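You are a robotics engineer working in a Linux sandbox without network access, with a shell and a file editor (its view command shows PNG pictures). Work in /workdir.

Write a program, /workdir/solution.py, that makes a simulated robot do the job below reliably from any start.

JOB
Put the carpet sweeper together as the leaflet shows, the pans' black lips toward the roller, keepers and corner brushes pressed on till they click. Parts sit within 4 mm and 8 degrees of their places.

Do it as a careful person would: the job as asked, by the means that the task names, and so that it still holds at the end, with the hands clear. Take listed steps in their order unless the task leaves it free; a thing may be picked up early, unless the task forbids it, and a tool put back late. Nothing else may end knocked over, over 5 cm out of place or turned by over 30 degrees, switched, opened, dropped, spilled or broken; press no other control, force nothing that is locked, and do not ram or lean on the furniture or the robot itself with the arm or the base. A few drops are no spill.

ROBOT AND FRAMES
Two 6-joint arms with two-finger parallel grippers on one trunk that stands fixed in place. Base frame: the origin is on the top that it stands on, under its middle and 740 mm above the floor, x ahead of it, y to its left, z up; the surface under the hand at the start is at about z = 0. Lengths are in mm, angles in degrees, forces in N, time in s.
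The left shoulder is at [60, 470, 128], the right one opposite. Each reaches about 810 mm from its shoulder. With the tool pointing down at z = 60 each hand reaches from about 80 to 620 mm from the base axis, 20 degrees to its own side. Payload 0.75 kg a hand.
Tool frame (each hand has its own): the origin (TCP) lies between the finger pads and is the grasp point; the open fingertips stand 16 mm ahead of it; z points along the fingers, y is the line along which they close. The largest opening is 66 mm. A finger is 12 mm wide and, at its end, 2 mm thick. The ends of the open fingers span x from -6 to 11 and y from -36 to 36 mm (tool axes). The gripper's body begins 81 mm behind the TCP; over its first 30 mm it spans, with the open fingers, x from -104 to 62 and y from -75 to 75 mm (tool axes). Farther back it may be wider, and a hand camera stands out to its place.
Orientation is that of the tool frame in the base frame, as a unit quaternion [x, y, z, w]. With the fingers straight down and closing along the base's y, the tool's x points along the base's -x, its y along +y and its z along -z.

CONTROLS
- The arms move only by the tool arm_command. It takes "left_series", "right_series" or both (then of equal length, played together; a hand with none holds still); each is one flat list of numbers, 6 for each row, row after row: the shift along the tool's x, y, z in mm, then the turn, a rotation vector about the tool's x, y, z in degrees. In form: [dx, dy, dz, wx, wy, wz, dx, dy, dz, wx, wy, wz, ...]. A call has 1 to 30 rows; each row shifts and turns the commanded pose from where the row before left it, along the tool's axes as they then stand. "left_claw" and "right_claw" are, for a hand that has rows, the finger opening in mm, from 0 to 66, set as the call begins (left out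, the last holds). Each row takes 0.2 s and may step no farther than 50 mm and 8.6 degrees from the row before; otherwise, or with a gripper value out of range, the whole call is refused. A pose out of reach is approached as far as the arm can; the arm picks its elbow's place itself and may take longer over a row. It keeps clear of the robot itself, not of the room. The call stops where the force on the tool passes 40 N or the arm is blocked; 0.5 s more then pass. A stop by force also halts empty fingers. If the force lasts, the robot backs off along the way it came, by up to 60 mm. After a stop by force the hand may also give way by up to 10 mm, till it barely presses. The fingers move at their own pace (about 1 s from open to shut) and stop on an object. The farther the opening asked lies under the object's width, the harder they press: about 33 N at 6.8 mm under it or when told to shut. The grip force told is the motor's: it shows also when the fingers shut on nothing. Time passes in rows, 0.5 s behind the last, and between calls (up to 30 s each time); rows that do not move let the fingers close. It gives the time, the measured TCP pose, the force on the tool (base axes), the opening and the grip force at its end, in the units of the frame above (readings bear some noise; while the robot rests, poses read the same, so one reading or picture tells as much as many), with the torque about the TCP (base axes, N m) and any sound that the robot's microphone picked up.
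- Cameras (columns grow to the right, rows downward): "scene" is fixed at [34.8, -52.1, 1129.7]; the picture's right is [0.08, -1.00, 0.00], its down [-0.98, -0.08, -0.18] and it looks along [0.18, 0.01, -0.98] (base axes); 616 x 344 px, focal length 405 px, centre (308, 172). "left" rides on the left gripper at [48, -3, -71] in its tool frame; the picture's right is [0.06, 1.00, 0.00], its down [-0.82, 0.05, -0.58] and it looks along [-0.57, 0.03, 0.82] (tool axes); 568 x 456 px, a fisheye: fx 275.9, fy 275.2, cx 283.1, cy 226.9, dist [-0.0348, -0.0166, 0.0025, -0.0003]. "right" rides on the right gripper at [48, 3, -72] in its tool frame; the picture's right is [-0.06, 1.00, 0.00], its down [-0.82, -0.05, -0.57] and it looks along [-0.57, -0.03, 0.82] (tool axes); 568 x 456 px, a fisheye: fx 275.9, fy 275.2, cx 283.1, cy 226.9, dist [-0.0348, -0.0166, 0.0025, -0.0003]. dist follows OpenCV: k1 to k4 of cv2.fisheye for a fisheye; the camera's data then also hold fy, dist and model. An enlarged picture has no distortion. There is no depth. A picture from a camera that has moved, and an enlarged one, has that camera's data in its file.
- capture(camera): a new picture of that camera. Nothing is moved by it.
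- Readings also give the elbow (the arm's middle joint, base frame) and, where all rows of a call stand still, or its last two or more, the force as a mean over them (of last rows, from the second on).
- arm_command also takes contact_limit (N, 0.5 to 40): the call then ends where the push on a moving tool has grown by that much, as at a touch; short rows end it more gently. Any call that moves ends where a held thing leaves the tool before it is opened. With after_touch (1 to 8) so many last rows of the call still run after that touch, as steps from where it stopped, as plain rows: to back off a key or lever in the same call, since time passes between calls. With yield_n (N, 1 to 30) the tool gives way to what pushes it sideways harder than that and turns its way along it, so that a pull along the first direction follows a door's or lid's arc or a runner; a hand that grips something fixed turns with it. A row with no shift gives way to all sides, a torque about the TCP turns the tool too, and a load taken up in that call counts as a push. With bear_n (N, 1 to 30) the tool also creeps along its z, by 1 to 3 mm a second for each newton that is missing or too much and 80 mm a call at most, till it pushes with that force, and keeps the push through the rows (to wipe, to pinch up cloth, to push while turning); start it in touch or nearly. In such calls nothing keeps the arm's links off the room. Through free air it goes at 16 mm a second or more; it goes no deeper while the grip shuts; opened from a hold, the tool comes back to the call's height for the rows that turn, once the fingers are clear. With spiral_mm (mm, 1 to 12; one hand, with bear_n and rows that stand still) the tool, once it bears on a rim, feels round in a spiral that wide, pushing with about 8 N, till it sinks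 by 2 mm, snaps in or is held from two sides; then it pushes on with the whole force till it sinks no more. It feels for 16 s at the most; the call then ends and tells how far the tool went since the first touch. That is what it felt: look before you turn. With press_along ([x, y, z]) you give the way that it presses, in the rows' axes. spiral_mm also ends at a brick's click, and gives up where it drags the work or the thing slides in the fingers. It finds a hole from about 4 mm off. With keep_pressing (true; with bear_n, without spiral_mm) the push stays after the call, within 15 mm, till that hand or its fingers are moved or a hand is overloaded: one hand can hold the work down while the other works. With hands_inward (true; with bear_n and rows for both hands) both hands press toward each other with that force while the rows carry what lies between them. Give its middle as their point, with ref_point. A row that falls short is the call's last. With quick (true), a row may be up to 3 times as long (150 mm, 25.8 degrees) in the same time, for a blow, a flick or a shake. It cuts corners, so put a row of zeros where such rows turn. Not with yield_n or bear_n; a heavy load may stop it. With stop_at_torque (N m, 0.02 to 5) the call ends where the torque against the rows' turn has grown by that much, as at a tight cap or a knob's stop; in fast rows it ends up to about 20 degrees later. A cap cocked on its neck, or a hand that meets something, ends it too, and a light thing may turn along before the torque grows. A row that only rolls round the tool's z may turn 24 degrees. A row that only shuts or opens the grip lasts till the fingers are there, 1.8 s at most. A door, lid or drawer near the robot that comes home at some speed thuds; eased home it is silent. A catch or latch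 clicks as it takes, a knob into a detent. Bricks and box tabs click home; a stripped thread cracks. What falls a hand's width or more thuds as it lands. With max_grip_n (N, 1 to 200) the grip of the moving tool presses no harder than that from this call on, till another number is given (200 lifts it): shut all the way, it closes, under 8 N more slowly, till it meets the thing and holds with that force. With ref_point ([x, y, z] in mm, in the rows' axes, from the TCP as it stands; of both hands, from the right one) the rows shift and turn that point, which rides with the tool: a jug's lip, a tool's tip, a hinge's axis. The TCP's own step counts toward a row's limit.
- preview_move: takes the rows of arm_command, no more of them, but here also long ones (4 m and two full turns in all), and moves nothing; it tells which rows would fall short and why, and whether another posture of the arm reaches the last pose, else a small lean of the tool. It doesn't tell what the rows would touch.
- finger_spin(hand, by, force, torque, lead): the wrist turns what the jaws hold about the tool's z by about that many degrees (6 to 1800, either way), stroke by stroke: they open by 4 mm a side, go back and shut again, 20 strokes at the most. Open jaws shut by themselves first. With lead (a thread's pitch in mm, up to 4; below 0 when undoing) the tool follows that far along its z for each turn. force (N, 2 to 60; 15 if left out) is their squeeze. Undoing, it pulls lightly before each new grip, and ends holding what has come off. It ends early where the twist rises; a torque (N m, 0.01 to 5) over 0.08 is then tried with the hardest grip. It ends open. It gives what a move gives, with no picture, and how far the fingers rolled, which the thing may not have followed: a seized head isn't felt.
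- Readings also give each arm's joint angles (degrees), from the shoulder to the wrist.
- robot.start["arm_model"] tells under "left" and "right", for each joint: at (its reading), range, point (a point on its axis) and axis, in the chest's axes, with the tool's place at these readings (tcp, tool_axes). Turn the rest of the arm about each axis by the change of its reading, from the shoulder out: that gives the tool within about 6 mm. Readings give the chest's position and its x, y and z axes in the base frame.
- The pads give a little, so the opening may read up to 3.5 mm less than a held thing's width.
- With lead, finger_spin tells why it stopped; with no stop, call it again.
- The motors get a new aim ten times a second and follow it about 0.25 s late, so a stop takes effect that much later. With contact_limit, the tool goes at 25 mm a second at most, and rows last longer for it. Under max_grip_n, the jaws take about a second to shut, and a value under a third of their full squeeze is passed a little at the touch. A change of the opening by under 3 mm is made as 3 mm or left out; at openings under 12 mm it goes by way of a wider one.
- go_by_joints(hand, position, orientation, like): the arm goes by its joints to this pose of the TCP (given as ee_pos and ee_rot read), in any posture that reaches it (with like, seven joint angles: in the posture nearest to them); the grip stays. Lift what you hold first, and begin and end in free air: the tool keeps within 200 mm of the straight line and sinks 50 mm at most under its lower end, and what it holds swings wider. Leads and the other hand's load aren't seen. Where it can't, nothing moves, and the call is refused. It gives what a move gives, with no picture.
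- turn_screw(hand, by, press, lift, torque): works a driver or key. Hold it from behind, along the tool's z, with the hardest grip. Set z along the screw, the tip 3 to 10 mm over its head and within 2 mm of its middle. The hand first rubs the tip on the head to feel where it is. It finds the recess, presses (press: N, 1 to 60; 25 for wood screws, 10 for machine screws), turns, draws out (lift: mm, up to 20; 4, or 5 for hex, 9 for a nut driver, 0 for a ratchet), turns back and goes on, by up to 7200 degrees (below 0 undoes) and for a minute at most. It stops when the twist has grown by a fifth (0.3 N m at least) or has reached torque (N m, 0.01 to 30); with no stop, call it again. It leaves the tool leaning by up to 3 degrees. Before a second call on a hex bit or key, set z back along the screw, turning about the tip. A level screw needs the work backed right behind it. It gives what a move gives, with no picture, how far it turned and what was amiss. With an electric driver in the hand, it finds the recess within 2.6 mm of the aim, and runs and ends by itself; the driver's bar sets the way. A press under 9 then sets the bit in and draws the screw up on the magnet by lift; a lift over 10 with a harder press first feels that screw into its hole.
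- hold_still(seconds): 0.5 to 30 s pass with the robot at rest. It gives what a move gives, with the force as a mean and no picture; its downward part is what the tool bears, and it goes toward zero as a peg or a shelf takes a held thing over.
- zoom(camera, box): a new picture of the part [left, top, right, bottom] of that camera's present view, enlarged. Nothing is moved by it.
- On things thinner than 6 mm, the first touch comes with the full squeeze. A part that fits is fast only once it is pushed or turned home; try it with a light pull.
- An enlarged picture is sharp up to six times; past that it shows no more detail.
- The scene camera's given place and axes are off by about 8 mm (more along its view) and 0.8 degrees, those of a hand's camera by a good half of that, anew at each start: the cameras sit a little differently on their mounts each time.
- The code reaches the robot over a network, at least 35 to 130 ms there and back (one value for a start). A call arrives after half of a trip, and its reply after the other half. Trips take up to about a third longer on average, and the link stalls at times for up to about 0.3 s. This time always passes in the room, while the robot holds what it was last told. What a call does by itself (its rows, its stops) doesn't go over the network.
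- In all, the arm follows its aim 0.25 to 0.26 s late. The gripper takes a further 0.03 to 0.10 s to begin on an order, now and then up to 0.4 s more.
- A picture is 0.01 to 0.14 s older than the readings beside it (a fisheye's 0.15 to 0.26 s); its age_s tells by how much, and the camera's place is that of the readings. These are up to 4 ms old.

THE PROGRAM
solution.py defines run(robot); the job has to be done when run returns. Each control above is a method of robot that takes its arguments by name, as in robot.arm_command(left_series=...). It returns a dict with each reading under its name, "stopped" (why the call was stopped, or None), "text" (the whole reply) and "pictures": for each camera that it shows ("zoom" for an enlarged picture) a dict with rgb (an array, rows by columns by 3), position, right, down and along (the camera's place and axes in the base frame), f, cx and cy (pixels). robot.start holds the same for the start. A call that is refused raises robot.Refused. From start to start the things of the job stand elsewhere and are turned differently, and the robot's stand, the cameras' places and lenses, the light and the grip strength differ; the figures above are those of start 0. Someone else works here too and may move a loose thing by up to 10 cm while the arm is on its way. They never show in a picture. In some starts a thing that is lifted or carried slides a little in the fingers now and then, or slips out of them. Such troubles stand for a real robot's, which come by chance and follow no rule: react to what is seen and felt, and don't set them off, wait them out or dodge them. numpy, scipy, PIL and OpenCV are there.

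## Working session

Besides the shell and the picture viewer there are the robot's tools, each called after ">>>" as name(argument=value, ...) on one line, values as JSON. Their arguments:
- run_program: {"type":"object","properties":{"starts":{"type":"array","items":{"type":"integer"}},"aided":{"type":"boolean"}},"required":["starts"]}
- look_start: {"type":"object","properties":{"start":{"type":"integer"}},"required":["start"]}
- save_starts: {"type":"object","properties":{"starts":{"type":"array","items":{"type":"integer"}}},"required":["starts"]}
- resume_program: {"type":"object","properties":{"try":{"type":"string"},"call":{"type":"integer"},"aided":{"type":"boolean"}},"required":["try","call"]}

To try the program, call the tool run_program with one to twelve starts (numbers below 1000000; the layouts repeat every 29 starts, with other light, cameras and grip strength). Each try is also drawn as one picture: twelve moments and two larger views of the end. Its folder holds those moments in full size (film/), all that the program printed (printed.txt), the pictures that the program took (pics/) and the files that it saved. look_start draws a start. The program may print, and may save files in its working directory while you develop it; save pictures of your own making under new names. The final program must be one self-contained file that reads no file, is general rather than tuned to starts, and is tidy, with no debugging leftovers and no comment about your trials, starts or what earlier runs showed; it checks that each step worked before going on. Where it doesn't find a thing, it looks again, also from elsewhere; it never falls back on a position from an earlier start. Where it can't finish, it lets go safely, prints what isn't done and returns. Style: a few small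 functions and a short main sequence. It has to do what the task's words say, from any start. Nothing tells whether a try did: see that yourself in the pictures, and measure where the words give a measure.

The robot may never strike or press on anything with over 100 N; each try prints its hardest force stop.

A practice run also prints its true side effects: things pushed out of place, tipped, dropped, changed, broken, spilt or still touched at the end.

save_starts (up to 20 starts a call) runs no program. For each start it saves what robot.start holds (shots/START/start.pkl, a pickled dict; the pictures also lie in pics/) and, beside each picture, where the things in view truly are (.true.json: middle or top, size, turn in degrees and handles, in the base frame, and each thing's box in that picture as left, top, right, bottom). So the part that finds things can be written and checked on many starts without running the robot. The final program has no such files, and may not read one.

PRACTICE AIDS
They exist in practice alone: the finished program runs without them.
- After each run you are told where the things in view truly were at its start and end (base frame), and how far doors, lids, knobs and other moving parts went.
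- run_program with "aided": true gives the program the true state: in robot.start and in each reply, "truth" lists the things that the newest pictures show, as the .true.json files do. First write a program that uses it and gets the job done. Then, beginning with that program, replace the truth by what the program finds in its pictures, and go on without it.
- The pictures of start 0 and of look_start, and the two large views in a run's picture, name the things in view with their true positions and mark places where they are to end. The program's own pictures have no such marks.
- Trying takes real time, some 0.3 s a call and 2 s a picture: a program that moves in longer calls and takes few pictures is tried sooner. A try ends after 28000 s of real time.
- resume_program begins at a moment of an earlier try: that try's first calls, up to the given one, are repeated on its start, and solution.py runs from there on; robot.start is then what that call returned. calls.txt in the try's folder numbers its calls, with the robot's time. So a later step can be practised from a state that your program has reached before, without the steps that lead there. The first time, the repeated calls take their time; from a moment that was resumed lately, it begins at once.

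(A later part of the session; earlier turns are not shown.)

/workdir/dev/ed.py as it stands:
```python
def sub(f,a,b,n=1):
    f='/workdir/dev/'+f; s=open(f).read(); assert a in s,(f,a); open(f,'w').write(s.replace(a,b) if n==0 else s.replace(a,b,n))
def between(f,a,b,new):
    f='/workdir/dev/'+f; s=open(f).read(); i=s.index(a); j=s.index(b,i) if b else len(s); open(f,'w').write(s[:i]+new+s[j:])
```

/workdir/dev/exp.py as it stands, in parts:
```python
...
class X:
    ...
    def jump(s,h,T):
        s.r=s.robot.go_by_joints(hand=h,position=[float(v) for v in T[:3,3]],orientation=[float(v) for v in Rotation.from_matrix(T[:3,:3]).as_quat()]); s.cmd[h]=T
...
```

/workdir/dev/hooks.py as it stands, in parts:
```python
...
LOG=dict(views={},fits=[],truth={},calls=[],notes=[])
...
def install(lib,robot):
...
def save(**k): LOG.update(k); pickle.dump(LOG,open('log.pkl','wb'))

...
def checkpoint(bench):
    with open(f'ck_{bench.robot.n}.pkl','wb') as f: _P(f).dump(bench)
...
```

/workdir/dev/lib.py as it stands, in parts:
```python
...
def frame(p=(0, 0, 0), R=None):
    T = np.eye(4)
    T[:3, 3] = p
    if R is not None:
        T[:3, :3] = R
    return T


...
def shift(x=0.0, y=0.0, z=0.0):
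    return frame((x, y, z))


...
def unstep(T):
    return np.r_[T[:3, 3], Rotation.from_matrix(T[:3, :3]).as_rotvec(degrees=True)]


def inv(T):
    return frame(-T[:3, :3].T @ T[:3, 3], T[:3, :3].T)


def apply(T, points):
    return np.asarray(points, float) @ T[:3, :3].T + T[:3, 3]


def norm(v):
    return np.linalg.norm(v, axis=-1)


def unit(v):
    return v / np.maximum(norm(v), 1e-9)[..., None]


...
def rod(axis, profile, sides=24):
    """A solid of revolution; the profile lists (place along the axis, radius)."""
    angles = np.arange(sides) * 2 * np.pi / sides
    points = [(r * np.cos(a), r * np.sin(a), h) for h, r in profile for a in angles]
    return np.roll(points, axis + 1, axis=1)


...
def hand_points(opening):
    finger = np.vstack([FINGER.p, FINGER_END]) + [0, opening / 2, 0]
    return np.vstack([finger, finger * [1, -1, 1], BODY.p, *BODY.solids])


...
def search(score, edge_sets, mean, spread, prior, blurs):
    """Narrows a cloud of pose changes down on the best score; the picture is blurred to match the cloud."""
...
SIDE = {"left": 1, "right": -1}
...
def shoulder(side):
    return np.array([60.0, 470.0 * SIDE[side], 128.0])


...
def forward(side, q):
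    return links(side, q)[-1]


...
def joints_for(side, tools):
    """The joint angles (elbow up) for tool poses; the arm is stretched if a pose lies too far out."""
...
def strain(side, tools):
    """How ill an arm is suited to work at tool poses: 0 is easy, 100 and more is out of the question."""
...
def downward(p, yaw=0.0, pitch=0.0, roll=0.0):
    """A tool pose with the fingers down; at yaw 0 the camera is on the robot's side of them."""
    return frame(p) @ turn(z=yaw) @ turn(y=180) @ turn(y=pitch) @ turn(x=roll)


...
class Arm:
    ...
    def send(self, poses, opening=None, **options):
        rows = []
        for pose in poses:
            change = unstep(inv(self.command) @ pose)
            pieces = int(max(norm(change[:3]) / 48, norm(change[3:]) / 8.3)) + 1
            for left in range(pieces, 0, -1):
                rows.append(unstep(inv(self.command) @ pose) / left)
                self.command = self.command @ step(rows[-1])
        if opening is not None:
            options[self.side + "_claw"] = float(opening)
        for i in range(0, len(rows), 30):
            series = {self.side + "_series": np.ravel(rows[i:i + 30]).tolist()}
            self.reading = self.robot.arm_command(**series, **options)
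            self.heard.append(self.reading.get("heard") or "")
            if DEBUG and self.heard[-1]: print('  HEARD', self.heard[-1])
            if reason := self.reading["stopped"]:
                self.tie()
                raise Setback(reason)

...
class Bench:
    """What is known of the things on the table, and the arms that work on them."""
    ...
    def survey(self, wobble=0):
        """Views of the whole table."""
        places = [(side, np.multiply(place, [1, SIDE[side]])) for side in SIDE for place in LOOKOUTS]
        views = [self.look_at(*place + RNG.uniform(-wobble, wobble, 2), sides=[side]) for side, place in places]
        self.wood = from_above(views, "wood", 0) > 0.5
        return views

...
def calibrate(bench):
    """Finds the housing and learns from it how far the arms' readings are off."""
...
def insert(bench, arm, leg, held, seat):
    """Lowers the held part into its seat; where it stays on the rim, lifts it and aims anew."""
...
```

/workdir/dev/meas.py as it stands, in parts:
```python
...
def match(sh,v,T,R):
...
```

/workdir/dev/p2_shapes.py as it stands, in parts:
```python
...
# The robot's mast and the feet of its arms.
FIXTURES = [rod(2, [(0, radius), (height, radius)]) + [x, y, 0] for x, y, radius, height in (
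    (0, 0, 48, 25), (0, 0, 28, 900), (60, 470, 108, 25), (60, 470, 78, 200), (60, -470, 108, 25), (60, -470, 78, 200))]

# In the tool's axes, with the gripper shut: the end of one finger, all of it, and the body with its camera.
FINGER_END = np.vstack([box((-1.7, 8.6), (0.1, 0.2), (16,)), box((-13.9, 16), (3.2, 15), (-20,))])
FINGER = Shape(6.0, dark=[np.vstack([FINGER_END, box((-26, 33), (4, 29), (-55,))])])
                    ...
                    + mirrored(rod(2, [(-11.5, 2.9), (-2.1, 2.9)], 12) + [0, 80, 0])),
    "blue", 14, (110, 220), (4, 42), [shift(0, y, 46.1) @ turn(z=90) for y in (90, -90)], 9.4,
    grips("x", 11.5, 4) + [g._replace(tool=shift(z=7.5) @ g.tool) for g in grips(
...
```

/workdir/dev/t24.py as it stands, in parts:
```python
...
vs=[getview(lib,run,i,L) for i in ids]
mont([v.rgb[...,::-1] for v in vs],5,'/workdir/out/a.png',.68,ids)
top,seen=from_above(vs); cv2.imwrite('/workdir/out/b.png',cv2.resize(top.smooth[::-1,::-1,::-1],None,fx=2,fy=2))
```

```bash
cd /workdir/dev; grep -n "" ../runs/020_start24/out.txt | sed -n 386,393p; python - <<'E'
import pickle,numpy as np
from lib import *
np.set_printoptions(precision=0,suppress=True,linewidth=200)
L=pickle.load(open('/workdir/runs/020_start24/log.pkl','rb'))
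C=L['calls']; cmd={c[0]:c for c in L['cmd']}
for d in C[598:642]:
    r=d[3]
    if 'time' in r: print(d[0],d[1][:3],d[2],r['right_ee_pos'],r['right_joint angles'],r['right_force'],cmd[d[0]][2][:3,3] if d[0] in cmd else '', r['stopped'] or '', r['text'][:0])
print(C[629][3]['text'][:900])
print(L['arms']['right'][0])
E
```

```text
386:  left [ 0.9  0.1  1.   0.2 -1.9  0.2]
387:  tips [ 0.5  0.4  1.6 -0.3] [-2.4, -5.5, 2.4] [ 0.11  0.41 -0.91]
388:  push 18 [-1.1 -2.3 -1.   0.1] [-0.2, -0.3, 14.6]
389:  HEARD snap
390:  push 18 [-0.5 -0.9 -1.3  0.2] [-1.1, -2.3, 2.9]
391:corner brush 2 604
392: plan right 6 cost 4.6 0.3 0.0 to [ 241. -225.   50.   -0.   -0.    2.]
393:  part 0.88 0.32 [-5.2 -0.  -2.2 -0.   0.  -0. ]
600 arm {'right_claw': 0.0} [411.1, -5.1, 77.5] [50.2, 35.4, 0.0, 69.2, 10.0, 55.4, 148.7] [1.5, 0.4, -0.2] [413.  -2.  96.]  
601 arm {'contact_limit': 10} [411.9, -5.0, 74.0] [50.2, 35.8, 0.0, 69.0, 9.8, 55.2, 148.8] [-2.4, -5.5, 2.4] [413.  -2.  79.]  
602 arm {} [411.0, -7.3, 73.2] [50.2, 35.8, 0.0, 69.0, 9.4, 56.0, 149.0] [-0.2, -0.3, 14.6] [406. -13.  56.]  
603 arm {} [411.5, -5.9, 72.8] [50.2, 35.9, 0.0, 69.0, 9.5, 55.6, 149.0] [-1.1, -2.3, 2.9] [413.  -3.  85.]  
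604 arm {} [412.9, -6.8, 118.8] [50.0, 33.5, 0.0, 64.4, 8.9, 61.8, 149.9] [0.5, 0.1, -2.6] [417.  -5. 145.]  
605 arm {'right_claw': 66.0} [168.4, -583.0, 150.9] [-34.5, -31.6, 0.0, 134.9, -9.2, 86.1, -35.0] [0.8, 0.7, 1.3]   
606 arm {'right_claw': 66.0} [168.7, -583.4, 133.1] [-34.6, -30.4, 0.0, 137.7, -9.2, 82.2, -34.6] [-0.5, -0.5, 0.3] [ 169. -583.  134.]  
608 arm {'right_claw': 34.0} [169.9, -582.9, 79.1] [-34.5, -24.9, 0.0, 145.2, -9.6, 69.4, -32.9] [0.9, -0.4, 2.1] [ 171. -582.   80.]  
610 arm {} [165.5, -583.7, 48.1] [-35.4, -20.8, 0.0, 149.3, -10.3, 61.2, -32.3] [-0.2, -0.2, 1.6] [ 166. -584.   31.]  
612 arm {} [165.3, -583.7, 48.0] [-35.4, -20.8, 0.0, 149.4, -10.3, 61.2, -32.3] [1.0, 0.1, 1.2] [ 166. -584.   31.]  
613 arm {} [165.2, -583.6, 47.9] [-35.4, -20.8, 0.0, 149.4, -10.3, 61.2, -32.3] [0.7, -0.1, 1.0] [ 165. -584.   31.]  
614 arm {} [165.1, -583.6, 47.8] [-35.4, -20.8, 0.0, 149.4, -10.3, 61.2, -32.3] [-0.5, 0.5, 0.8] [ 165. -584.   30.]  
615 arm {} [164.9, -583.6, 47.0] [-35.4, -20.8, 0.0, 149.6, -10.5, 60.9, -32.3] [1.2, -0.6, 0.4] [ 165. -584.   30.]  
616 arm {} [164.8, -583.5, 46.9] [-35.4, -20.8, 0.0, 149.6, -10.5, 60.9, -32.3] [0.4, -0.6, 1.0] [ 164. -584.   29.]  
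617 arm {} [164.6, -583.5, 46.9] [-35.4, -20.8, 0.0, 149.6, -10.5, 60.9, -32.3] [0.7, 0.0, 1.0] [ 164. -584.   29.]  
618 arm {} [164.5, -583.4, 46.8] [-35.4, -20.8, 0.0, 149.6, -10.5, 60.9, -32.3] [0.8, 0.5, 0.6] [ 163. -584.   29.]  
619 arm {} [164.4, -583.4, 46.7] [-35.5, -20.8, 0.0, 149.7, -10.5, 60.9, -32.3] [1.8, -0.2, 0.8] [ 163. -584.   28.]  
620 arm {'right_claw': 0.0} [164.2, -583.0, 46.5] [-35.5, -20.7, 0.0, 149.7, -10.5, 61.0, -32.3] [0.1, -0.9, 0.5] [ 163. -584.   28.]  
621 arm {'right_claw': 34.0} [164.2, -583.2, 46.4] [-35.5, -20.7, 0.0, 149.7, -10.5, 60.9, -32.3] [0.1, -1.3, 0.3] [ 163. -584.   28.]  
622 arm {} [172.5, -583.4, 95.7] [-33.7, -26.2, 0.0, 142.6, -9.6, 73.5, -32.5] [-0.9, 0.7, -1.4] [ 176. -586.   81.]  
623 arm {'right_claw': 66.0} [175.0, -584.0, 169.8] [-33.5, -30.8, 0.0, 130.8, -9.1, 90.0, -33.0] [0.2, 1.1, -1.4] [ 174. -587.  156.]  
624 arm {'right_claw': 66.0} [217.2, -497.8, 249.1] [9.0, -27.5, 0.0, 115.6, -16.2, 110.3, -38.4] [-0.5, -0.1, -1.5] [ 214. -498.  234.]  
626 arm {'right_claw': 66.0} [191.5, -493.2, 235.2] [10.1, -24.9, 0.0, 119.5, -14.8, 116.1, -22.5] [1.0, 0.7, 0.3] [ 188. -495.  219.]  
628 arm {'right_claw': 66.0} [162.7, -580.7, 142.8] [-31.6, -32.1, 0.0, 137.2, -11.8, 85.3, -36.5] [0.9, 0.2, 1.5] [ 161. -583.  123.]  
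630 arm {'right_claw': 34.0} [168.9, -577.1, 95.2] [-30.2, -27.5, 0.0, 143.9, -11.3, 74.2, -34.2] [-0.3, -1.3, 0.6] [ 169. -577.   69.]  
632 arm {} [159.4, -579.9, 69.7] [-31.9, -25.1, 0.0, 148.0, -12.7, 68.2, -34.0] [0.5, -0.3, 0.8] [ 162. -583.   23.]  
634 arm {} [151.0, -577.2, 79.8] [-32.1, -26.4, 0.0, 147.1, -12.9, 72.8, -33.7] [3.9, -1.8, -3.6] [ 162. -583.   24.]  
635 arm {} [140.3, -576.1, 101.1] [-32.4, -28.6, 0.0, 144.7, -13.7, 80.1, -33.6] [2.0, -3.1, 0.1] [ 161. -583.   24.]  
636 arm {} [130.8, -568.6, 103.9] [-32.5, -29.4, 0.0, 145.1, -13.2, 83.1, -33.4] [-1.4, 0.9, 3.8] [ 161. -583.   23.]  
637 arm {} [120.6, -565.9, 103.9] [-33.7, -30.1, 0.0, 146.0, -13.4, 84.5, -34.0] [1.1, 0.3, 3.3] [ 161. -583.   23.]  
638 arm {} [109.4, -557.4, 106.3] [-33.3, -30.8, 0.0, 146.9, -13.4, 87.6, -34.0] [1.0, 1.3, 0.5] [ 160. -582.   22.]  
639 arm {} [88.0, -541.2, 143.5] [-32.3, -33.6, 0.0, 143.6, -13.4, 101.9, -33.3] [0.3, -0.1, 0.4] [ 160. -582.   22.]  
640 arm {} [70.8, -518.4, 217.6] [-30.1, -32.7, 0.0, 135.3, -12.9, 125.3, -30.6] [-1.6, 0.9, -1.6] [ 160. -582.   22.]  
641 arm {} [70.9, -518.4, 217.7] [-30.1, -32.7, 0.0, 135.2, -12.9, 125.3, -30.5] [-1.4, -0.5, -1.1] [ 159. -582.   21.]  
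642 arm {'right_claw': 0.0} [71.4, -518.8, 217.6] [-30.0, -32.4, 0.0, 135.2, -12.9, 125.4, -30.1] [-1.2, -0.1, -1.9] [ 159. -582.   21.]  
time: 968.5
left_ee_pos: [298.0, 468.4, 241.7]
left_ee_rot: [-0.002, 1.0, 0.003, -0.007]
left_force: [-0.4, -0.2, -0.2]
left_torque: [-0.01, 0.02, -0.04]
left_opening: 66.0
left_grasp_force: 0.1
left_joint angles: [0.6, -22.3, 0.0, 109.8, -0.3, 93.4, 0.8]
left_elbow: [0.9, 471.0, 427.8]
right_ee_pos: [168.9, -577.1, 95.2]
right_ee_rot: [-0.07, 0.989, -0.029, -0.126]
right_force: [-0.3, -1.3, 0.6]
right_torque: [-0.02, 0.05, 0.01]
right_opening: 34.1
right_grasp_force: 0.0
right_joint angles: [-30.2, -27.5, 0.0, 143.9, -11.3, 74.2, -34.2]
right_elbow: [-14.0, -427.0, 422.0]
right hand out of reach, approached as far as the arm can: row 3 (row 3: the arm would meet the robot's body; short by 5.0 mm and 0.0 degrees)
right joints allow a turn about the tool's z of: [210.0, -140.0]
chest position: [0.1, 0.1, 127.8]
chest axes: [[1.0, 0.0, 0.0], [0.0, 1.0, 0.0], [0.0, 0.0, 1.0]]
[-1. -0.  0.  3. -2. -0.]
```

```bash
cd /workdir/dev; python - <<'E'
import pickle,numpy as np,glob,re,collections
L=pickle.load(open('/workdir/runs/020_start24/log.pkl','rb'))
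C=L['calls']
print({k:v for k,v in C[629][3].items() if k!='text'})
cnt=collections.Counter()
for f in sorted(glob.glob('/workdir/runs/0[12]*/log.pkl')):
    L=pickle.load(open(f,'rb'))
    for c in L['calls']:
        for line in c[3].get('text','').split('\n'):
            if not re.match(r'(time|left_|right_|chest|(left|right) joints allow)',line): cnt[(c[1],re.sub(r'[-\d.]+','#',line)[:170])]+=1
for k,v in cnt.most_common(40): print(v,k)
E
cat exp.py | head -40
```

```text
{'stopped': None, 'time': 968.5, 'left_ee_pos': [298.0, 468.4, 241.7], 'left_ee_rot': [-0.002, 1.0, 0.003, -0.007], 'left_force': [-0.4, -0.2, -0.2], 'left_torque': [-0.01, 0.02, -0.04], 'left_opening': 66.0, 'left_grasp_force': 0.1, 'left_joint angles': [0.6, -22.3, 0.0, 109.8, -0.3, 93.4, 0.8], 'left_elbow': [0.9, 471.0, 427.8], 'right_ee_pos': [168.9, -577.1, 95.2], 'right_ee_rot': [-0.07, 0.989, -0.029, -0.126], 'right_force': [-0.3, -1.3, 0.6], 'right_torque': [-0.02, 0.05, 0.01], 'right_opening': 34.1, 'right_grasp_force': 0.0, 'right_joint angles': [-30.2, -27.5, 0.0, 143.9, -11.3, 74.2, -34.2], 'right_elbow': [-14.0, -427.0, 422.0], 'right hand out of reach, approached as far as the arm can': "row 3 (row 3: the arm would meet the robot's body; short by 5.0 mm and 0.0 degrees)", "right joints allow a turn about the tool's z of": [210.0, -140.0], 'chest position': [0.1, 0.1, 127.8], 'chest axes': [[1.0, 0.0, 0.0], [0.0, 1.0, 0.0], [0.0, 0.0, 1.0]]}
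import sys; sys.path.insert(0,'/workdir/dev')
from lib import *
import pickle,time
class X:
    def __init__(s,robot):
        s.robot=robot; s.r=robot.start; s.log=[]; s.cmd={h:s.tool(h) for h in SIDE}
    def tool(s,h): return frame(s.r[h+'_ee_pos'],Rotation.from_quat(s.r[h+'_ee_rot']).as_matrix())
    def send(s,h,Ts,**k):
        rows=[]
        for T in Ts: rows+=[float(v) for v in unstep(inv(s.cmd[h])@T)]; s.cmd[h]=T
        while rows: s.r=s.robot.arm_command(**{h+'_series':rows[:180]},**k); rows=rows[180:]
        if s.r['stopped']: print(s.r['stopped'])
    def go(s,h,T,**k):
        T0=s.cmd[h]; a,b=joints_for(h,T0),joints_for(h,T)
        n=int(max(norm(T[:3,3]-T0[:3,3])/35,norm(unstep(inv(T0)@T)[3:])/6,abs(a-b).max()/6))+1
        s.send(h,[frame(T0[:3,3]+(T[:3,3]-T0[:3,3])*f,forward(h,a+(b-a)*f)[:3,:3]) for f in np.arange(1,n+1)/n][:-1]+[T,T],**k)
    def jump(s,h,T):
        s.r=s.robot.go_by_joints(hand=h,position=[float(v) for v in T[:3,3]],orientation=[float(v) for v in Rotation.from_matrix(T[:3,:3]).as_quat()]); s.cmd[h]=T
    def rec(s,tag,h,cam=0,zoom=None):
        r=(s.robot.zoom(camera=cam,box=zoom) if zoom else s.robot.capture(camera=cam)) if cam else None
        s.log.append((tag,h,s.cmd[h],s.r,r))
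    def save(s): pickle.dump((s.robot.start,s.log),open('log.pkl','wb'))Traceback (most recent call last):
  File "<stdin>", line 8, in <module>
TypeError: tuple indices must be integers or slices, not str
```

```bash
cd /workdir/dev; python - <<'E'
import pickle,numpy as np,glob,re,collections
cnt=collections.Counter()
for f in sorted(glob.glob('/workdir/runs/0[12]*/log.pkl')):
    L=pickle.load(open(f,'rb'))
    if not isinstance(L,dict): continue
    for c in L['calls']:
        for line in c[3].get('text','').split('\n'):
            if not re.match(r'(time|left_|right_|chest|(left|right) joints allow)',line): cnt[(c[1],re.sub(r'[-\d.]+','#',line)[:200])]+=1
for k,v in cnt.most_common(40): print(v,k)
E
cat > ../solution.py <<'E'
import sys; sys.path.insert(0,'/workdir/dev')
from exp import *
def run(robot):
    x=X(robot); out=[]; rng=np.random.default_rng(1)
    for h in SIDE: x.jump(h,downward([300,470*SIDE[h],240]))
    while len(out)<700:
        h='right' if rng.random()<.7 else 'left'
        if len(out)%3<2: r=rng.uniform(110,230); a=np.radians(rng.uniform(-70,110))*-SIDE[h]; p=[60+r*np.cos(a),470*SIDE[h]+r*np.sin(a)]
        else: r=rng.uniform(60,190); a=np.radians(rng.uniform(-20,120))*SIDE[h]; p=[r*np.cos(a),r*np.sin(a)]
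        T=downward([*p,rng.choice([28,28,80,165])],rng.uniform(0,360),rng.uniform(-45,45))
        if strain(h,T)>=100: continue
        A=x.cmd[h]; M=frame([260,300*SIDE[h],200],T[:3,:3])
        rows=np.r_[unstep(inv(A)@M),unstep(inv(M)@T)]
        try: t=robot.preview_move(**{h+'_series':rows.tolist()}); t={k:v for k,v in t.items()}
        except robot.Refused as e: t={'text':'REFUSED '+str(e)}
        out.append((h,T,t))
    pickle.dump(out,open('prev.pkl','wb'))
E
```

```text
1825 ('capture', 'taken')
309 ('arm_command', 'stops so far: #, the hardest at # N')
37 ('arm_command', "stopped in row # (left hand): the force on the tool changed by as much as was asked; the commanded pose now lies on the row's line, as far along as the tool got")
36 ('arm_command', "stopped in row # (right hand): the force on the tool changed by as much as was asked; the commanded pose now lies on the row's line, as far along as the tool got")
27 ('arm_command', "right hand out of reach, approached as far as the arm can: row # (row #: the arm would meet the robot's body; short by # mm and # degrees)")
17 ('arm_command', 'right hand out of reach, approached as far as the arm can: row # (row #: joint # at its end (# is at the shoulder); short by # mm and # degrees)')
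14 ('arm_command', 'heard: snap')
6 ('go_by_joints', 'stops so far: #, the hardest at # N')
4 ('arm_command', 'stopped in row # (right hand): the force on the tool passed its limit at # N (the readings are from after the stop); the commanded pose is now the measured one')
1 ('arm_command', 'the right upper arm leant on something, up to # N')
1 ('arm_command', 'heard: pop')
1 ('arm_command', 'the right forearm leant on something, up to # N')
1 ('arm_command', 'hardest press of base, trunk or arm so far: # N')
1 ('arm_command', 'stops so far: #')
1 ('arm_command', 'stopped in row # (right hand): the arm was blocked (forearm on something outside); the commanded pose is now the measured one')
1 ('go_by_joints', 'hardest press of base, trunk or arm so far: # N')
1 ('go_by_joints', 'stops so far: #')
1 ('arm_command', 'stopped in row # (left hand): the force on the tool passed its limit at # N (the readings are from after the stop); the commanded pose is now the measured one')
```

>>> run_program(starts=[0])

```text
start 0: the program ran to its end; ended at 78 s after 702 calls; force stops 0; side effects: none; picture: runs/022_start0/film.png
truly, at the start (base frame, mm): carpet sweeper housing middle [347.0, -9.0, 24.0], turned -91.0 degrees; brush roller middle [467.0, 300.0, 29.0], turned -90.0 degrees; sweeper comb middle [403.0, 300.0, 31.0], turned -90.0 degrees; dust pan middle [475.0, -310.0, 30.0], turned -90.0 degrees; sweeper wheel middle [309.0, -214.0, 31.0], turned -90.0 degrees; sweeper wheel middle [309.0, -278.0, 31.0], turned -90.0 degrees; sweeper comb middle [358.0, 300.0, 31.0], turned -90.0 degrees; dust pan middle [388.0, -310.0, 30.0], turned -90.0 degrees; sweeper wheel middle [309.0, -342.0, 31.0], turned -90.0 degrees; sweeper wheel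 middle [309.0, -406.0, 31.0], turned -90.0 degrees; axle keeper middle [107.0, 170.0, 12.0], turned 7.0 degrees; corner brush middle [119.0, -230.0, 12.0], turned -152.0 degrees; corner brush middle [218.0, -426.0, 16.0], turned -1.0 degrees; axle keeper middle [232.0, 344.0, 15.0], turned 82.0 degrees; corner brush middle [461.0, -194.0, 16.0], turned 106.0 degrees; corner brush middle [86.0, -348.0, 12.0], turned 110.0 degrees
truly, at the end (base frame, mm): carpet sweeper housing middle [347.0, -9.0, 24.0], turned -91.0 degrees; brush roller middle [467.0, 300.0, 29.0], turned -90.0 degrees; sweeper comb middle [403.0, 300.0, 31.0], turned -90.0 degrees; dust pan middle [475.0, -310.0, 30.0], turned -90.0 degrees; sweeper wheel middle [309.0, -214.0, 31.0], turned -90.0 degrees; sweeper wheel middle [309.0, -278.0, 31.0], turned -90.0 degrees; sweeper comb middle [358.0, 300.0, 31.0], turned -90.0 degrees; dust pan middle [388.0, -310.0, 30.0], turned -90.0 degrees; sweeper wheel middle [309.0, -342.0, 31.0], turned -90.0 degrees; sweeper wheel middle [309.0, -406.0, 31.0], turned -90.0 degrees; axle keeper middle [107.0, 170.0, 12.0], turned 7.0 degrees; corner brush middle [119.0, -230.0, 12.0], turned -152.0 degrees; corner brush middle [218.0, -426.0, 16.0], turned -1.0 degrees; axle keeper middle [232.0, 344.0, 15.0], turned 82.0 degrees; corner brush middle [461.0, -194.0, 16.0], turned 106.0 degrees; corner brush middle [86.0, -348.0, 12.0], turned 110.0 degrees
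```

```bash
cd /workdir/dev; python - <<'E'
import pickle,numpy as np,glob,re,collections
out=pickle.load(open('/workdir/runs/022_start0/prev.pkl','rb'))
cnt=collections.Counter(re.sub(r'[-\d.]+','#',o[2]['text'])[:330] for o in out)
for k,v in cnt.most_common(12): print(v,repr(k))
print([o[2] for o in out if 'body' in o[2]['text']][0])
for f in sorted(glob.glob('/workdir/runs/0[12]*/log.pkl')):
    L=pickle.load(open(f,'rb'))
    if not isinstance(L,dict): continue
    for c in L['calls']:
        for line in c[3].get('text','').split('\n'):
            if 'out of reach' in line and '020_start24' not in f or 'leant' in line: print(f[14:26],c[0],line[50:170] if 'reach' in line else line,c[3]['right_joint angles'])
E
```

```text
405 'every row is in reach'
49 "right hand would fall short: row # (row #: the arm would meet the robot's body; short by # mm and # degrees; no clear posture reaches the last pose from here; it does with the tool turned by [#, #, #] degrees about the base axes)"
48 "right hand would fall short: row # (row #: the arm would meet the robot's body; short by # mm and # degrees; no clear posture reaches the last pose from here)"
35 'right hand would fall short: row #, # (row #: joint # at its end (# is at the shoulder); short by # mm and # degrees; another posture of the arm reaches the last pose)'
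29 "left hand would fall short: row # (row #: the arm would meet the robot's body; short by # mm and # degrees; no clear posture reaches the last pose from here; it does with the tool turned by [#, #, #] degrees about the base axes)"
28 "left hand would fall short: row # (row #: the arm would meet the robot's body; short by # mm and # degrees; no clear posture reaches the last pose from here)"
24 'right hand would fall short: row # (row #: joint # at its end (# is at the shoulder); short by # mm and # degrees; another posture of the arm reaches the last pose)'
24 'left hand would fall short: row #, # (row #: joint # at its end (# is at the shoulder); short by # mm and # degrees; another posture of the arm reaches the last pose)'
16 "right hand would fall short: row # (row #: the arm would meet the robot's body; short by # mm and # degrees; another posture of the arm reaches the last pose)"
13 'right hand would fall short: row #, # (row #: joint # at its end (# is at the shoulder); short by # mm and # degrees; no clear posture reaches the last pose from here)'
8 'left hand would fall short: row # (row #: joint # at its end (# is at the shoulder); short by # mm and # degrees; another posture of the arm reaches the last pose)'
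8 'right hand would fall short: row #, # (row #: joint # at its end (# is at the shoulder); short by # mm and # degrees; no clear posture reaches the last pose from here; it does with the tool turned by [#, #, #] degrees about the base axes)'
{'stopped': None, 'text': "right hand would fall short: row 2 (row 2: the arm would meet the robot's body; short by 100.0 mm and 0.0 degrees; no clear posture reaches the last pose from here)", 'right hand would fall short': "row 2 (row 2: the arm would meet the robot's body; short by 100.0 mm and 0.0 degrees; no clear posture reaches the last pose from here)", 'pictures': {}}
015_start28/ 56 the right upper arm leant on something, up to 28 N [7.3, -33.8, 0.0, 109.9, 1.2, 100.8, 7.5]
020_start24/ 698 the right forearm leant on something, up to 62 N [-105.4, -13.4, 0.0, 125.8, -57.6, 114.9, -56.4]
```

```bash
cd /workdir/dev; cat > t26.py <<'E'
import pickle,re
from lib import *
np.set_printoptions(precision=0,suppress=True,linewidth=200)
out=pickle.load(open('/workdir/runs/022_start0/prev.pkl','rb'))
D=[]
for h,T,r in out:
    t=r['text']
    if t.startswith('every'): D.append((h,T,0))
    elif re.search(r"short: row 2 \(row 2: the arm would meet the robot's body",t): D.append((h,T,float(re.search(r'short by ([\d.]+)',t)[1])))
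pts=hand_points(66.)
for name,sel in(('base',lambda T:abs(T[1,3])>240),('mast',lambda T:abs(T[1,3])<=240)):
    rows=[]
    for h,T,s in D:
        if sel(T):
            c=shoulder(h)[:2] if name=='base' else np.zeros(2)
            P=apply(T,pts); r=norm(P[:,:2]-c); i=r.argmin()
            axis=apply(T,[[0,0,-z] for z in(0,50,100,150,200)]); 
            rows.append((r[i],s,P[i,2],*pts[i],*norm(axis[:,:2]-c),T[2,3],*joints_for(h,T)[1:3]))
    rows=np.array(sorted(rows)); print(name,len(rows))
    ok=rows[rows[:,1]==0]; bad=rows[rows[:,1]>0]
    print('ok, nearest');print(ok[:14]); print('bad, farthest'); print(bad[-22:])
E
python t26.py
```

```text
base 399
ok, nearest
[[  41.    0.  172. -120.   30. -150.  172.  169.  167.  164.  162.   28.  -23.  155.]
 [  42.    0.  156. -120.   30. -150.  172.  165.  157.  150.  143.   28.  -27.  158.]
 [  47.    0.  161. -120.  -30. -150.  189.  183.  176.  170.  164.   28.  -22.  155.]
 [  63.    0.  165. -120.  -30. -150.  184.  180.  176.  171.  167.   28.  -21.  154.]
 [  66.    0.  226.   32.   61.  -52.  116.  129.  147.  169.  192.  165.  -29.  137.]
 [  75.    0.  229. -120.  -30. -100.  131.  153.  177.  202.  227.   80.  -13.  141.]
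 [  79.    0.  161. -120.  -30. -100.  157.  169.  182.  196.  210.   28.  -11.  147.]
 [  81.    0.  160.   27.   80.  -76.  158.  162.  166.  170.  175.   80.  -28.  147.]
 [  84.    0.  291. -120.   30. -100.  169.  179.  189.  199.  210.  165.  -27.  129.]
 [  84.    0.  240.  -22.  -80.  -76.  159.  162.  170.  182.  198.  165.  -28.  135.]
 [  86.    0.  186. -120.  -30. -150.  219.  206.  193.  181.  169.   80.  -29.  149.]
 [  87.    0.  100.   27.   80. -107.  199.  176.  155.  137.  123.   28.  -23.  165.]
 [  87.    0.  166.   66.  -14.  -71.  132.  146.  159.  173.  186.   80.  -25.  145.]
 [  90.    0.  257.   66.   14.  -71.  122.  142.  163.  184.  206.  165.  -27.  132.]]
bad, farthest
[[  96.   34.   20.    9.   33.   16.  119.  146.  174.  202.  230.   28.   -2.  145.]
 [  98.   12.  117.   66.   14.  -71.  137.  151.  165.  180.  194.   28.  -14.  150.]
 [ 103.   85.  158.  -22.   80.  -76.  182.  184.  188.  195.  204.   80.  -19.  144.]
 [ 104.    5.   84.   32.  -61.  -52.  158.  164.  170.  175.  181.   28.  -18.  152.]
 [ 105.   61.  106.  -22.   80.  -76.  186.  185.  187.  192.  199.   28.  -11.  150.]
 [ 105.  136.  137.   27.  -80. -107.  186.  185.  187.  190.  195.   28.  -13.  150.]
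 [ 106.   18.  119.   66.  -14.  -71.  141.  157.  175.  192.  211.   28.  -10.  147.]
 [ 108.  133.  107.   27.  -80.  -76.  161.  174.  189.  206.  225.   28.   -5.  145.]
 [ 109.  145.  105.   27.  -80.  -76.  192.  192.  192.  193.  193.   28.  -16.  149.]
 [ 109.  101.  131.  -22.  -80. -107.  190.  186.  182.  178.  174.   28.  -20.  153.]
 [ 109.  107.   88.   32.  -61.  -52.  153.  170.  192.  216.  242.   28.    3.  143.]
 [ 117.  147.  179. -120.   30. -100.  162.  180.  200.  223.  246.   28.    1.  142.]
 [ 117.   69.  107.  -22.   80.  -76.  177.  185.  193.  203.  213.   28.  -11.  146.]
 [ 120.  118.  180. -120.  -30. -100.  162.  180.  201.  223.  248.   28.    2.  142.]
 [ 125.  183.  104.   66.  -14. -100.  214.  200.  187.  173.  160.   28.  -21.  156.]
 [ 132.  192.  130.  -22.  -80. -107.  221.  217.  214.  211.  209.   28.  -13.  147.]
 [ 133.  139.   91.   27.   80.  -76.  219.  216.  214.  213.  213.   28.  -10.  146.]
 [ 133.  190.  107.  -22.   80.  -76.  202.  209.  216.  225.  235.   28.   -6.  142.]
 [ 133.   57.   84.  -25.   61.  -52.  175.  192.  212.  235.  260.   28.    4.  139.]
 [ 135.   95.  112.   66.  -14.  -71.  183.  192.  202.  211.  221.   28.  -10.  144.]
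 [ 150.  162.   20.    9.   33.   16.  172.  200.  229.  258.  287.   28.    7.  133.]
 [ 179.  182.  116.   66.  -14.  -71.  221.  235.  249.  264.  279.   28.    1.  133.]]
mast 182
ok, nearest
[[   2.    0.  171. -120.   15. -100.   66.   88.  110.  132.  154.   28.   24.  101.]
 [   3.    0.  161.   52.   14. -100.   77.   63.   48.   35.   22.   80.   25.   85.]
 [   5.    0.  231.  -60.   30. -100.   99.   79.   59.   41.   28.  165.   22.   74.]
 [   5.    0.  235.  -60.   30. -100.   96.   78.   62.   47.   36.  165.   21.   76.]
 [   6.    0.  201. -120.   30. -150.   89.  100.  111.  121.  132.   28.   12.  117.]
 [   6.    0.  232. -120.   15. -150.  184.  158.  133.  107.   82.  165.   10.   95.]
 [   7.    0.  157. -120.   30. -100.   96.  109.  122.  135.  149.   28.    8.  123.]
 [   7.    0.  303. -120.  -15. -100.   67.   86.  105.  124.  143.  165.    6.   97.]
 [   8.    0.  134. -120.   30. -100.  126.  128.  131.  133.  135.   28.    9.  120.]
 [  13.    0.  307. -120.  -15. -100.   72.   93.  115.  137.  158.  165.   19.   80.]
 [  13.    0.  174. -120.  -30. -100.   76.   99.  122.  145.  169.   28.   11.  124.]
 [  14.    0.  208.   27.   32.  -76.   88.   63.   46.   47.   65.  165.   14.   92.]
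 [  17.    0.  126. -105.  -30. -100.  102.  101.  100.   99.   98.   28.   14.  111.]
 [  18.    0.  238.   27.  -32. -107.  106.   81.   58.   43.   43.  165.   33.   60.]]
bad, farthest
[[  12.   21.  106.   27.   80.  -76.   88.   89.   98.  114.  134.   28.   39.   77.]
 [  13.   19.   57.   66.   14. -100.  125.   92.   60.   33.   28.   28.   32.   94.]
 [  13.   54.  148.  -22.  -32. -107.   96.   65.   36.   21.   41.   80.   37.   72.]
 [  13.   49.  108.    2.  -80. -107.  119.  102.   94.   96.  109.   28.   58.   42.]
 [  14.   78.  146.  -22.  -32. -107.   96.   64.   35.   20.   42.   80.   32.   82.]
 [  15.   92.  136.  -60.   30. -125.  138.  108.   79.   56.   45.   80.   38.   70.]
 [  17.   13.  138.   27.  -80. -107.   97.   97.  100.  105.  112.   28.   39.   72.]
 [  18.   25.   59. -105.   30. -100.  147.  123.   99.   78.   59.   28.   24.  103.]
 [  18.   53.   97.  -60.   30. -100.   99.   82.   68.   55.   48.   28.   35.   81.]
 [  19.   46.  172.   27.  -80.  -92.  102.   99.  102.  112.  126.   80.   29.   83.]
 [  20.   56.   88.  -26.   53.  -55.   62.   70.   79.   90.  102.   28.   22.  101.]
 [  22.   35.  147.  -75.  -30. -100.   64.   74.   87.  100.  114.   28.   13.  116.]
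 [  25.   11.  135.  -22.   80. -107.   93.   93.   92.   92.   91.   28.   16.  110.]
 [  26.    9.  120.  -19.   54.  -36.   64.   74.   86.  100.  115.   80.   20.   94.]
 [  26.   57.  169. -105.   30. -100.   68.   87.  109.  133.  157.   28.   27.   97.]
 [  26.    5.  108.  -22.   64. -107.  121.  100.   83.   72.   68.   28.   40.   73.]
 [  27.   39.   87.   33.   53.  -55.   76.   81.   86.   92.   97.   28.   35.   77.]
 [  30.   21.   85.  -25.  -61.  -52.   86.   92.  100.  109.  119.   28.   28.   90.]
 [  32.    6.   63.   66.   14. -100.  131.  102.   74.   52.   44.   28.   30.   96.]
 [  32.   15.   67. -105.   30. -150.  186.  155.  125.   97.   74.   28.   25.  107.]
 [  36.   16.  168. -105.   30. -100.   77.   93.  113.  135.  158.   28.   15.  118.]
 [  44.   12.  126.  -60.   30. -125.  154.  124.   98.   79.   74.   80.   27.   93.]]
```

```bash
cd /workdir/dev; cat > ../solution.py <<'E'
import sys; sys.path.insert(0,'/workdir/dev')
from exp import *
def run(robot):
    x=X(robot); out=[]; rng=np.random.default_rng(1)
    for h in SIDE: x.jump(h,downward([300,470*SIDE[h],240]))
    while len(out)<800:
        h='right' if rng.random()<.7 else 'left'; z=rng.choice([28,28,80,130,165])
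        if len(out)%4<3: c=shoulder(h)[:2]; a=np.radians(rng.uniform(-60,100))*-SIDE[h]; r0,r1=290,70
        else: c=np.zeros(2); a=np.radians(rng.uniform(0,110))*SIDE[h]; r0,r1=220,20
        yaw,lean=rng.uniform(0,360),rng.uniform(-40,40)
        M,T=[downward([*(c+r*np.array([np.cos(a),np.sin(a)])),z],yaw,lean) for r in(r0,r1)]
        if strain(h,M)>=100: continue
        A=x.cmd[h]; qa,qm=joints_for(h,A),joints_for(h,M)
        P=[A]+[shift(z=100)@forward(h,qa+(qm-qa)*f) for f in(.33,.66)]+[M,T]
        rows=np.concatenate([unstep(inv(a)@b) for a,b in zip(P,P[1:])])
        try: t=robot.preview_move(**{h+'_series':rows.tolist()})['text']
        except robot.Refused as e: t='REFUSED '+str(e)
        out.append((h,c,M,T,t))
    pickle.dump(out,open('prev.pkl','wb'))
E
```

```text
(no output)
```

>>> run_program(starts=[0], aided=true)

```text
start 0: the program ran to its end; ended at 89 s after 802 calls; force stops 0; side effects: none; picture: runs/023_start0/film.png
truly, at the start (base frame, mm): carpet sweeper housing middle [347.0, -9.0, 24.0], turned -91.0 degrees; brush roller middle [467.0, 300.0, 29.0], turned -90.0 degrees; sweeper comb middle [403.0, 300.0, 31.0], turned -90.0 degrees; dust pan middle [475.0, -310.0, 30.0], turned -90.0 degrees; sweeper wheel middle [309.0, -214.0, 31.0], turned -90.0 degrees; sweeper wheel middle [309.0, -278.0, 31.0], turned -90.0 degrees; sweeper comb middle [358.0, 300.0, 31.0], turned -90.0 degrees; dust pan middle [388.0, -310.0, 30.0], turned -90.0 degrees; sweeper wheel middle [309.0, -342.0, 31.0], turned -90.0 degrees; sweeper wheel middle [309.0, -406.0, 31.0], turned -90.0 degrees; axle keeper middle [107.0, 170.0, 12.0], turned 7.0 degrees; corner brush middle [119.0, -230.0, 12.0], turned -152.0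 degrees; corner brush middle [218.0, -426.0, 16.0], turned -1.0 degrees; axle keeper middle [232.0, 344.0, 15.0], turned 82.0 degrees; corner brush middle [461.0, -194.0, 16.0], turned 106.0 degrees; corner brush middle [86.0, -348.0, 12.0], turned 110.0 degrees
truly, at the end (base frame, mm): carpet sweeper housing middle [347.0, -9.0, 24.0], turned -91.0 degrees; brush roller middle [467.0, 300.0, 29.0], turned -90.0 degrees; sweeper comb middle [403.0, 300.0, 31.0], turned -90.0 degrees; dust pan middle [475.0, -310.0, 30.0], turned -90.0 degrees; sweeper wheel middle [309.0, -214.0, 31.0], turned -90.0 degrees; sweeper wheel middle [309.0, -278.0, 31.0], turned -90.0 degrees; sweeper comb middle [358.0, 300.0, 31.0], turned -90.0 degrees; dust pan middle [388.0, -310.0, 30.0], turned -90.0 degrees; sweeper wheel middle [309.0, -342.0, 31.0], turned -90.0 degrees; sweeper wheel middle [309.0, -406.0, 31.0], turned -90.0 degrees; axle keeper middle [107.0, 170.0, 12.0], turned 7.0 degrees; corner brush middle [119.0, -230.0, 12.0], turned -152.0 degrees; corner brush middle [218.0, -426.0, 16.0], turned -1.0 degrees; axle keeper middle [232.0, 344.0, 15.0], turned 82.0 degrees; corner brush middle [461.0, -194.0, 16.0], turned 106.0 degrees; corner brush middle [86.0, -348.0, 12.0], turned 110.0 degrees
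```

```bash
cd /workdir/dev; cat > t26.py <<'E'
import pickle,re
from lib import *
np.set_printoptions(precision=0,suppress=True,linewidth=200)
out=pickle.load(open('/workdir/runs/023_start0/prev.pkl','rb'))
B={0:[],1:[]}
for h,c,M,T,t in out:
    m=re.search(r"short: row 4 \(row 4: the arm would meet the robot's body; short by ([\d.]+)",t)
    if m: B[int(c[0]==0)].append((h,c,shift(*unit(M[:3,3]-T[:3,3])*float(m[1]))@T))
print(len(B[0]),len(B[1]))
pts=hand_points(66.)
im=np.full((900,1300,3),255,np.uint8)
for k in(0,1):
    for h,c,T in B[k]:
        P=apply(T,pts); r=norm(P[:,:2]-c)
        for zlo in range(0,330,30):
            s=(P[:,2]>=zlo)&(P[:,2]<zlo+30)
            if s.any():
                i=np.flatnonzero(s)[r[s].argmin()]
                col=(0,0,255) if pts[i,0]<-59 else (0,160,0) if pts[i,0]>37 else (255,0,0) if pts[i,2]<-70 else (0,0,0)
                cv2.circle(im,(int(k*650+r[i]*2.5),int(880-P[i,2]*2.5)),2,col,-1)
    for r in range(0,251,25): cv2.line(im,(int(k*650+r*2.5),0),(int(k*650+r*2.5),900),(200,200,200)); cv2.putText(im,str(r),(int(k*650+r*2.5),895),0,.4,(0,0,0))
for z in range(0,351,50): cv2.putText(im,str(z),(0,int(880-z*2.5)),0,.4,(0,0,0))
cv2.imwrite('/workdir/out/a.png',im)
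pickle.dump(B,open('/workdir/out/B.pkl','wb'))
E
python t26.py
```

```text
501 191
```

View /workdir/out/a.png

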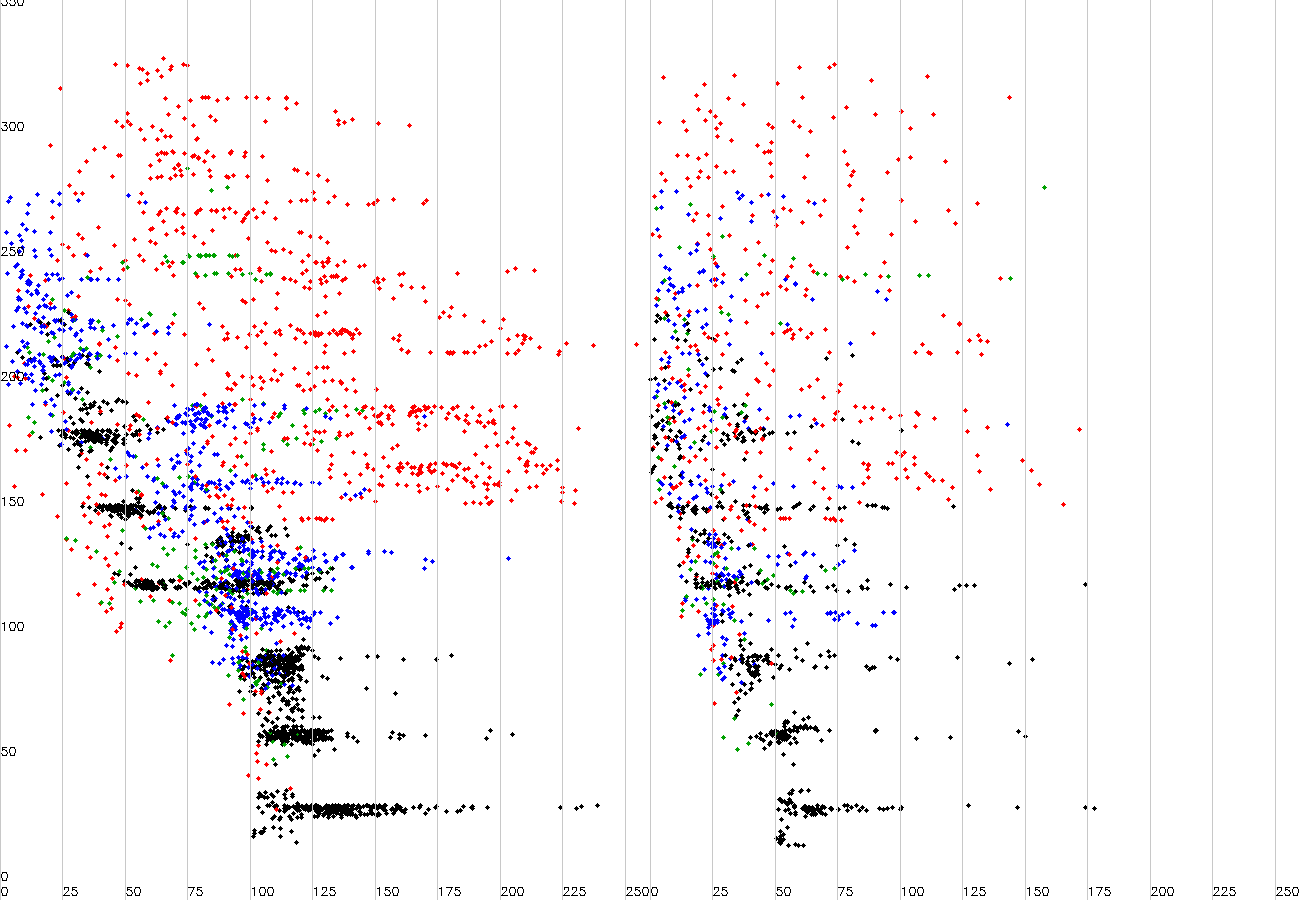

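```bash
cd /workdir/dev; cat > t27.py <<'E'
import pickle,re
from lib import *
np.set_printoptions(precision=0,suppress=True,linewidth=200)
B=pickle.load(open('/workdir/out/B.pkl','rb'))
pts=hand_points(66.)
def clear(T,c,cyl,pts):
    P=apply(T,pts); r=norm(P[:,:2]-c)
    return min((np.where(P[:,2]<h,r-R,999)).min() for R,h in cyl)
for cyl in([(108,25),(78,200)],[(110,60),(100,140),(60,200)],[(112,90),(102,135),(55,190)],[(114,95),(104,130),(60,185)],[(118,95),(108,135),(60,185)]):
    for zs in((28,),(80,),(130,165)):
        d=np.array([clear(T,c,cyl,pts) for h,c,T in B[0] if round(T[2,3]) in zs]); print(cyl,zs,len(d),np.percentile(d,[2,10,25,50,75,90,98]))
cyl=[(114,95),(104,130),(60,185)]
for h,c,T in B[0]:
    if clear(T,c,cyl,pts)>12: print(round(clear(T,c,cyl,pts)),T[2,3],joints_for(h,T),norm(T[:2,3]-c).round())
for cyl in([(48,25),(28,900)],[(56,62),(36,120),(28,900)]):
    d=np.array([clear(T,c,cyl,pts) for h,c,T in B[1]]); print(cyl,len(d),np.percentile(d,[2,10,25,50,75,90,98]))
E
python t27.py
```

```text
[(108, 25), (78, 200)] (28,) 246 [-37.  -5.   5.  15.  20.  26.  30.]
[(108, 25), (78, 200)] (80,) 123 [-54. -33. -15.  -1.  13.  32.  41.]
[(108, 25), (78, 200)] (130, 165) 132 [-69. -61. -53. -48. -41. -33. -27.]
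[(110, 60), (100, 140), (60, 200)] (28,) 246 [-57. -20.  -9.  -4.   1.   9.  13.]
[(110, 60), (100, 140), (60, 200)] (80,) 123 [-71. -45. -23.  -8.   0.  15.  20.]
[(110, 60), (100, 140), (60, 200)] (130, 165) 132 [-56. -52. -49. -46. -37. -31. -20.]
[(112, 90), (102, 135), (55, 190)] (28,) 246 [-59. -23. -14.  -8.  -3.   3.   8.]
[(112, 90), (102, 135), (55, 190)] (80,) 123 [-67. -45. -20.  -9.  -1.   5.   8.]
[(112, 90), (102, 135), (55, 190)] (130, 165) 132 [-56. -52. -49. -45. -33. -22. -12.]
[(114, 95), (104, 130), (60, 185)] (28,) 246 [-60. -25. -17. -10.  -5.   1.   6.]
[(114, 95), (104, 130), (60, 185)] (80,) 123 [-68. -46. -20. -10.  -2.   3.   6.]
[(114, 95), (104, 130), (60, 185)] (130, 165) 132 [-56. -52. -50. -46. -31. -23. -11.]
[(118, 95), (108, 135), (60, 185)] (28,) 246 [-65. -29. -21. -14.  -9.  -3.   2.]
[(118, 95), (108, 135), (60, 185)] (80,) 123 [-73. -51. -26. -15.  -8.  -1.   2.]
[(118, 95), (108, 135), (60, 185)] (130, 165) 132 [-62. -58. -55. -51. -37. -24. -11.]
[(48, 25), (28, 900)] 191 [-27. -25. -21. -11.  -2.   5.  13.]
[(56, 62), (36, 120), (28, 900)] 191 [-27. -25. -22. -14.  -9.  -3.   7.]
```

```bash
cd /workdir/dev; python - <<'E'
from ed import *
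between('p2_shapes.py',"FIXTURES = [","\n# In the tool's axes",'''FIXTURES = [rod(2, [(0, radius), (height, radius)]) + [x, y, 0] for x, y, radius, height in (
    (0, 0, 54, 60), (0, 0, 30, 900), *((60, y, *size) for y in (470, -470) for size in ((112, 90), (102, 135), (55, 190))))]
''')
sub('p5_arm.py','''            if reason := self.reading["stopped"]:
''','''            if reason := self.reading["stopped"] or "out of reach" in self.reading["text"] and "out of reach":
''')
sub('p2_shapes.py','shift(0, y, 46.1)','shift(0, y, 47.3)')
E
./build.sh; cat t19.py; cat > ../solution.py <<'E'
import sys; sys.path.insert(0,'/workdir/dev')
import hooks,lib,aid,traceback
from lib import *
lib.DEBUG=1; lib.checkpoint=hooks.checkpoint
def run(robot):
    robot=hooks.install(lib,robot); sys.stdout=open('out.txt','w',1)
    try:
        bench=Bench(robot); calibrate(bench); hooks.LOG['survey']=robot.n; views=bench.survey()
        hooks.checkpoint(bench)
    except Exception: traceback.print_exc(file=sys.stdout)
    hooks.save(H=bench.housing,arms={h:(a.offsets,a.mount,a.camera) for h,a in bench.arms.items()}); sys.stdout=sys.__stdout__
E
df -h /workdir | tail -1; du -sh ../runs
```

```text
# offline planning over all layouts
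import lib,aid,time,sys
from lib import *
from lay import truth
np.set_printoptions(precision=1,suppress=True,linewidth=200)
for s in map(int,sys.argv[1:]):
    b=Bench.__new__(Bench); T=truth(s); h=[t for t in T if 'housing' in t['name']][0]; b.housing=shift(*h['centre'][:2])@turn(z=h['yaw']+90); b.parts=[]
    b.wood=np.ones((EXTENT/CELL).astype(int),bool); r=[t for t in T if 'roller' in t['name']][0]['centre']
    for y0 in (r[1]-135,r[1]-750): b.wood[int((r[0]-270+80)/2):,int((y0+740)/2):int((y0+1010)/2)]=0
    for t in T:
        k=aid.kind_of(t)
        if k: b.parts.append(Part(k,shift(*t['centre'])@turn(z={KEEPER:t['yaw'],BRUSH:0}.get(k,t['yaw']+90))))
        if k is KEEPER and t['centre'][2]<8: b.parts[-1].pose=b.parts[-1].pose@turn(y=90*(1 if s==3 else -1))
    t0=time.time(); out=[]
    for kind in KINDS:
        out.append('| '+kind.name[:2])
        for seat in range(len(kind.seats)):
            for k in range(4):
                try: leg=plan(b,kind,seat,[p for p in b.parts if p.kind is kind and p.seat is None])
                except Setback as e: out.append('FAIL'); break
                tl=[round(np.degrees(np.arccos(-min(1,max(-1,(P@leg.grip)[2,2]))))) for P in (leg.part.pose,leg.goal)]
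                leg.part.pose=leg.goal; out.append(f"{leg.side[0].upper()}{tl[0] if tl[0]==tl[1] else '%d/%d'%tuple(tl)}"+('' if leg.final else '>'))
                if leg.final: leg.part.seat=seat; break
    print(s,' '.join(out).replace('> ','>'),round(time.time()-t0))
/dev/vda        252G  2.7G   79G   4% /
1.1G	../runs
```

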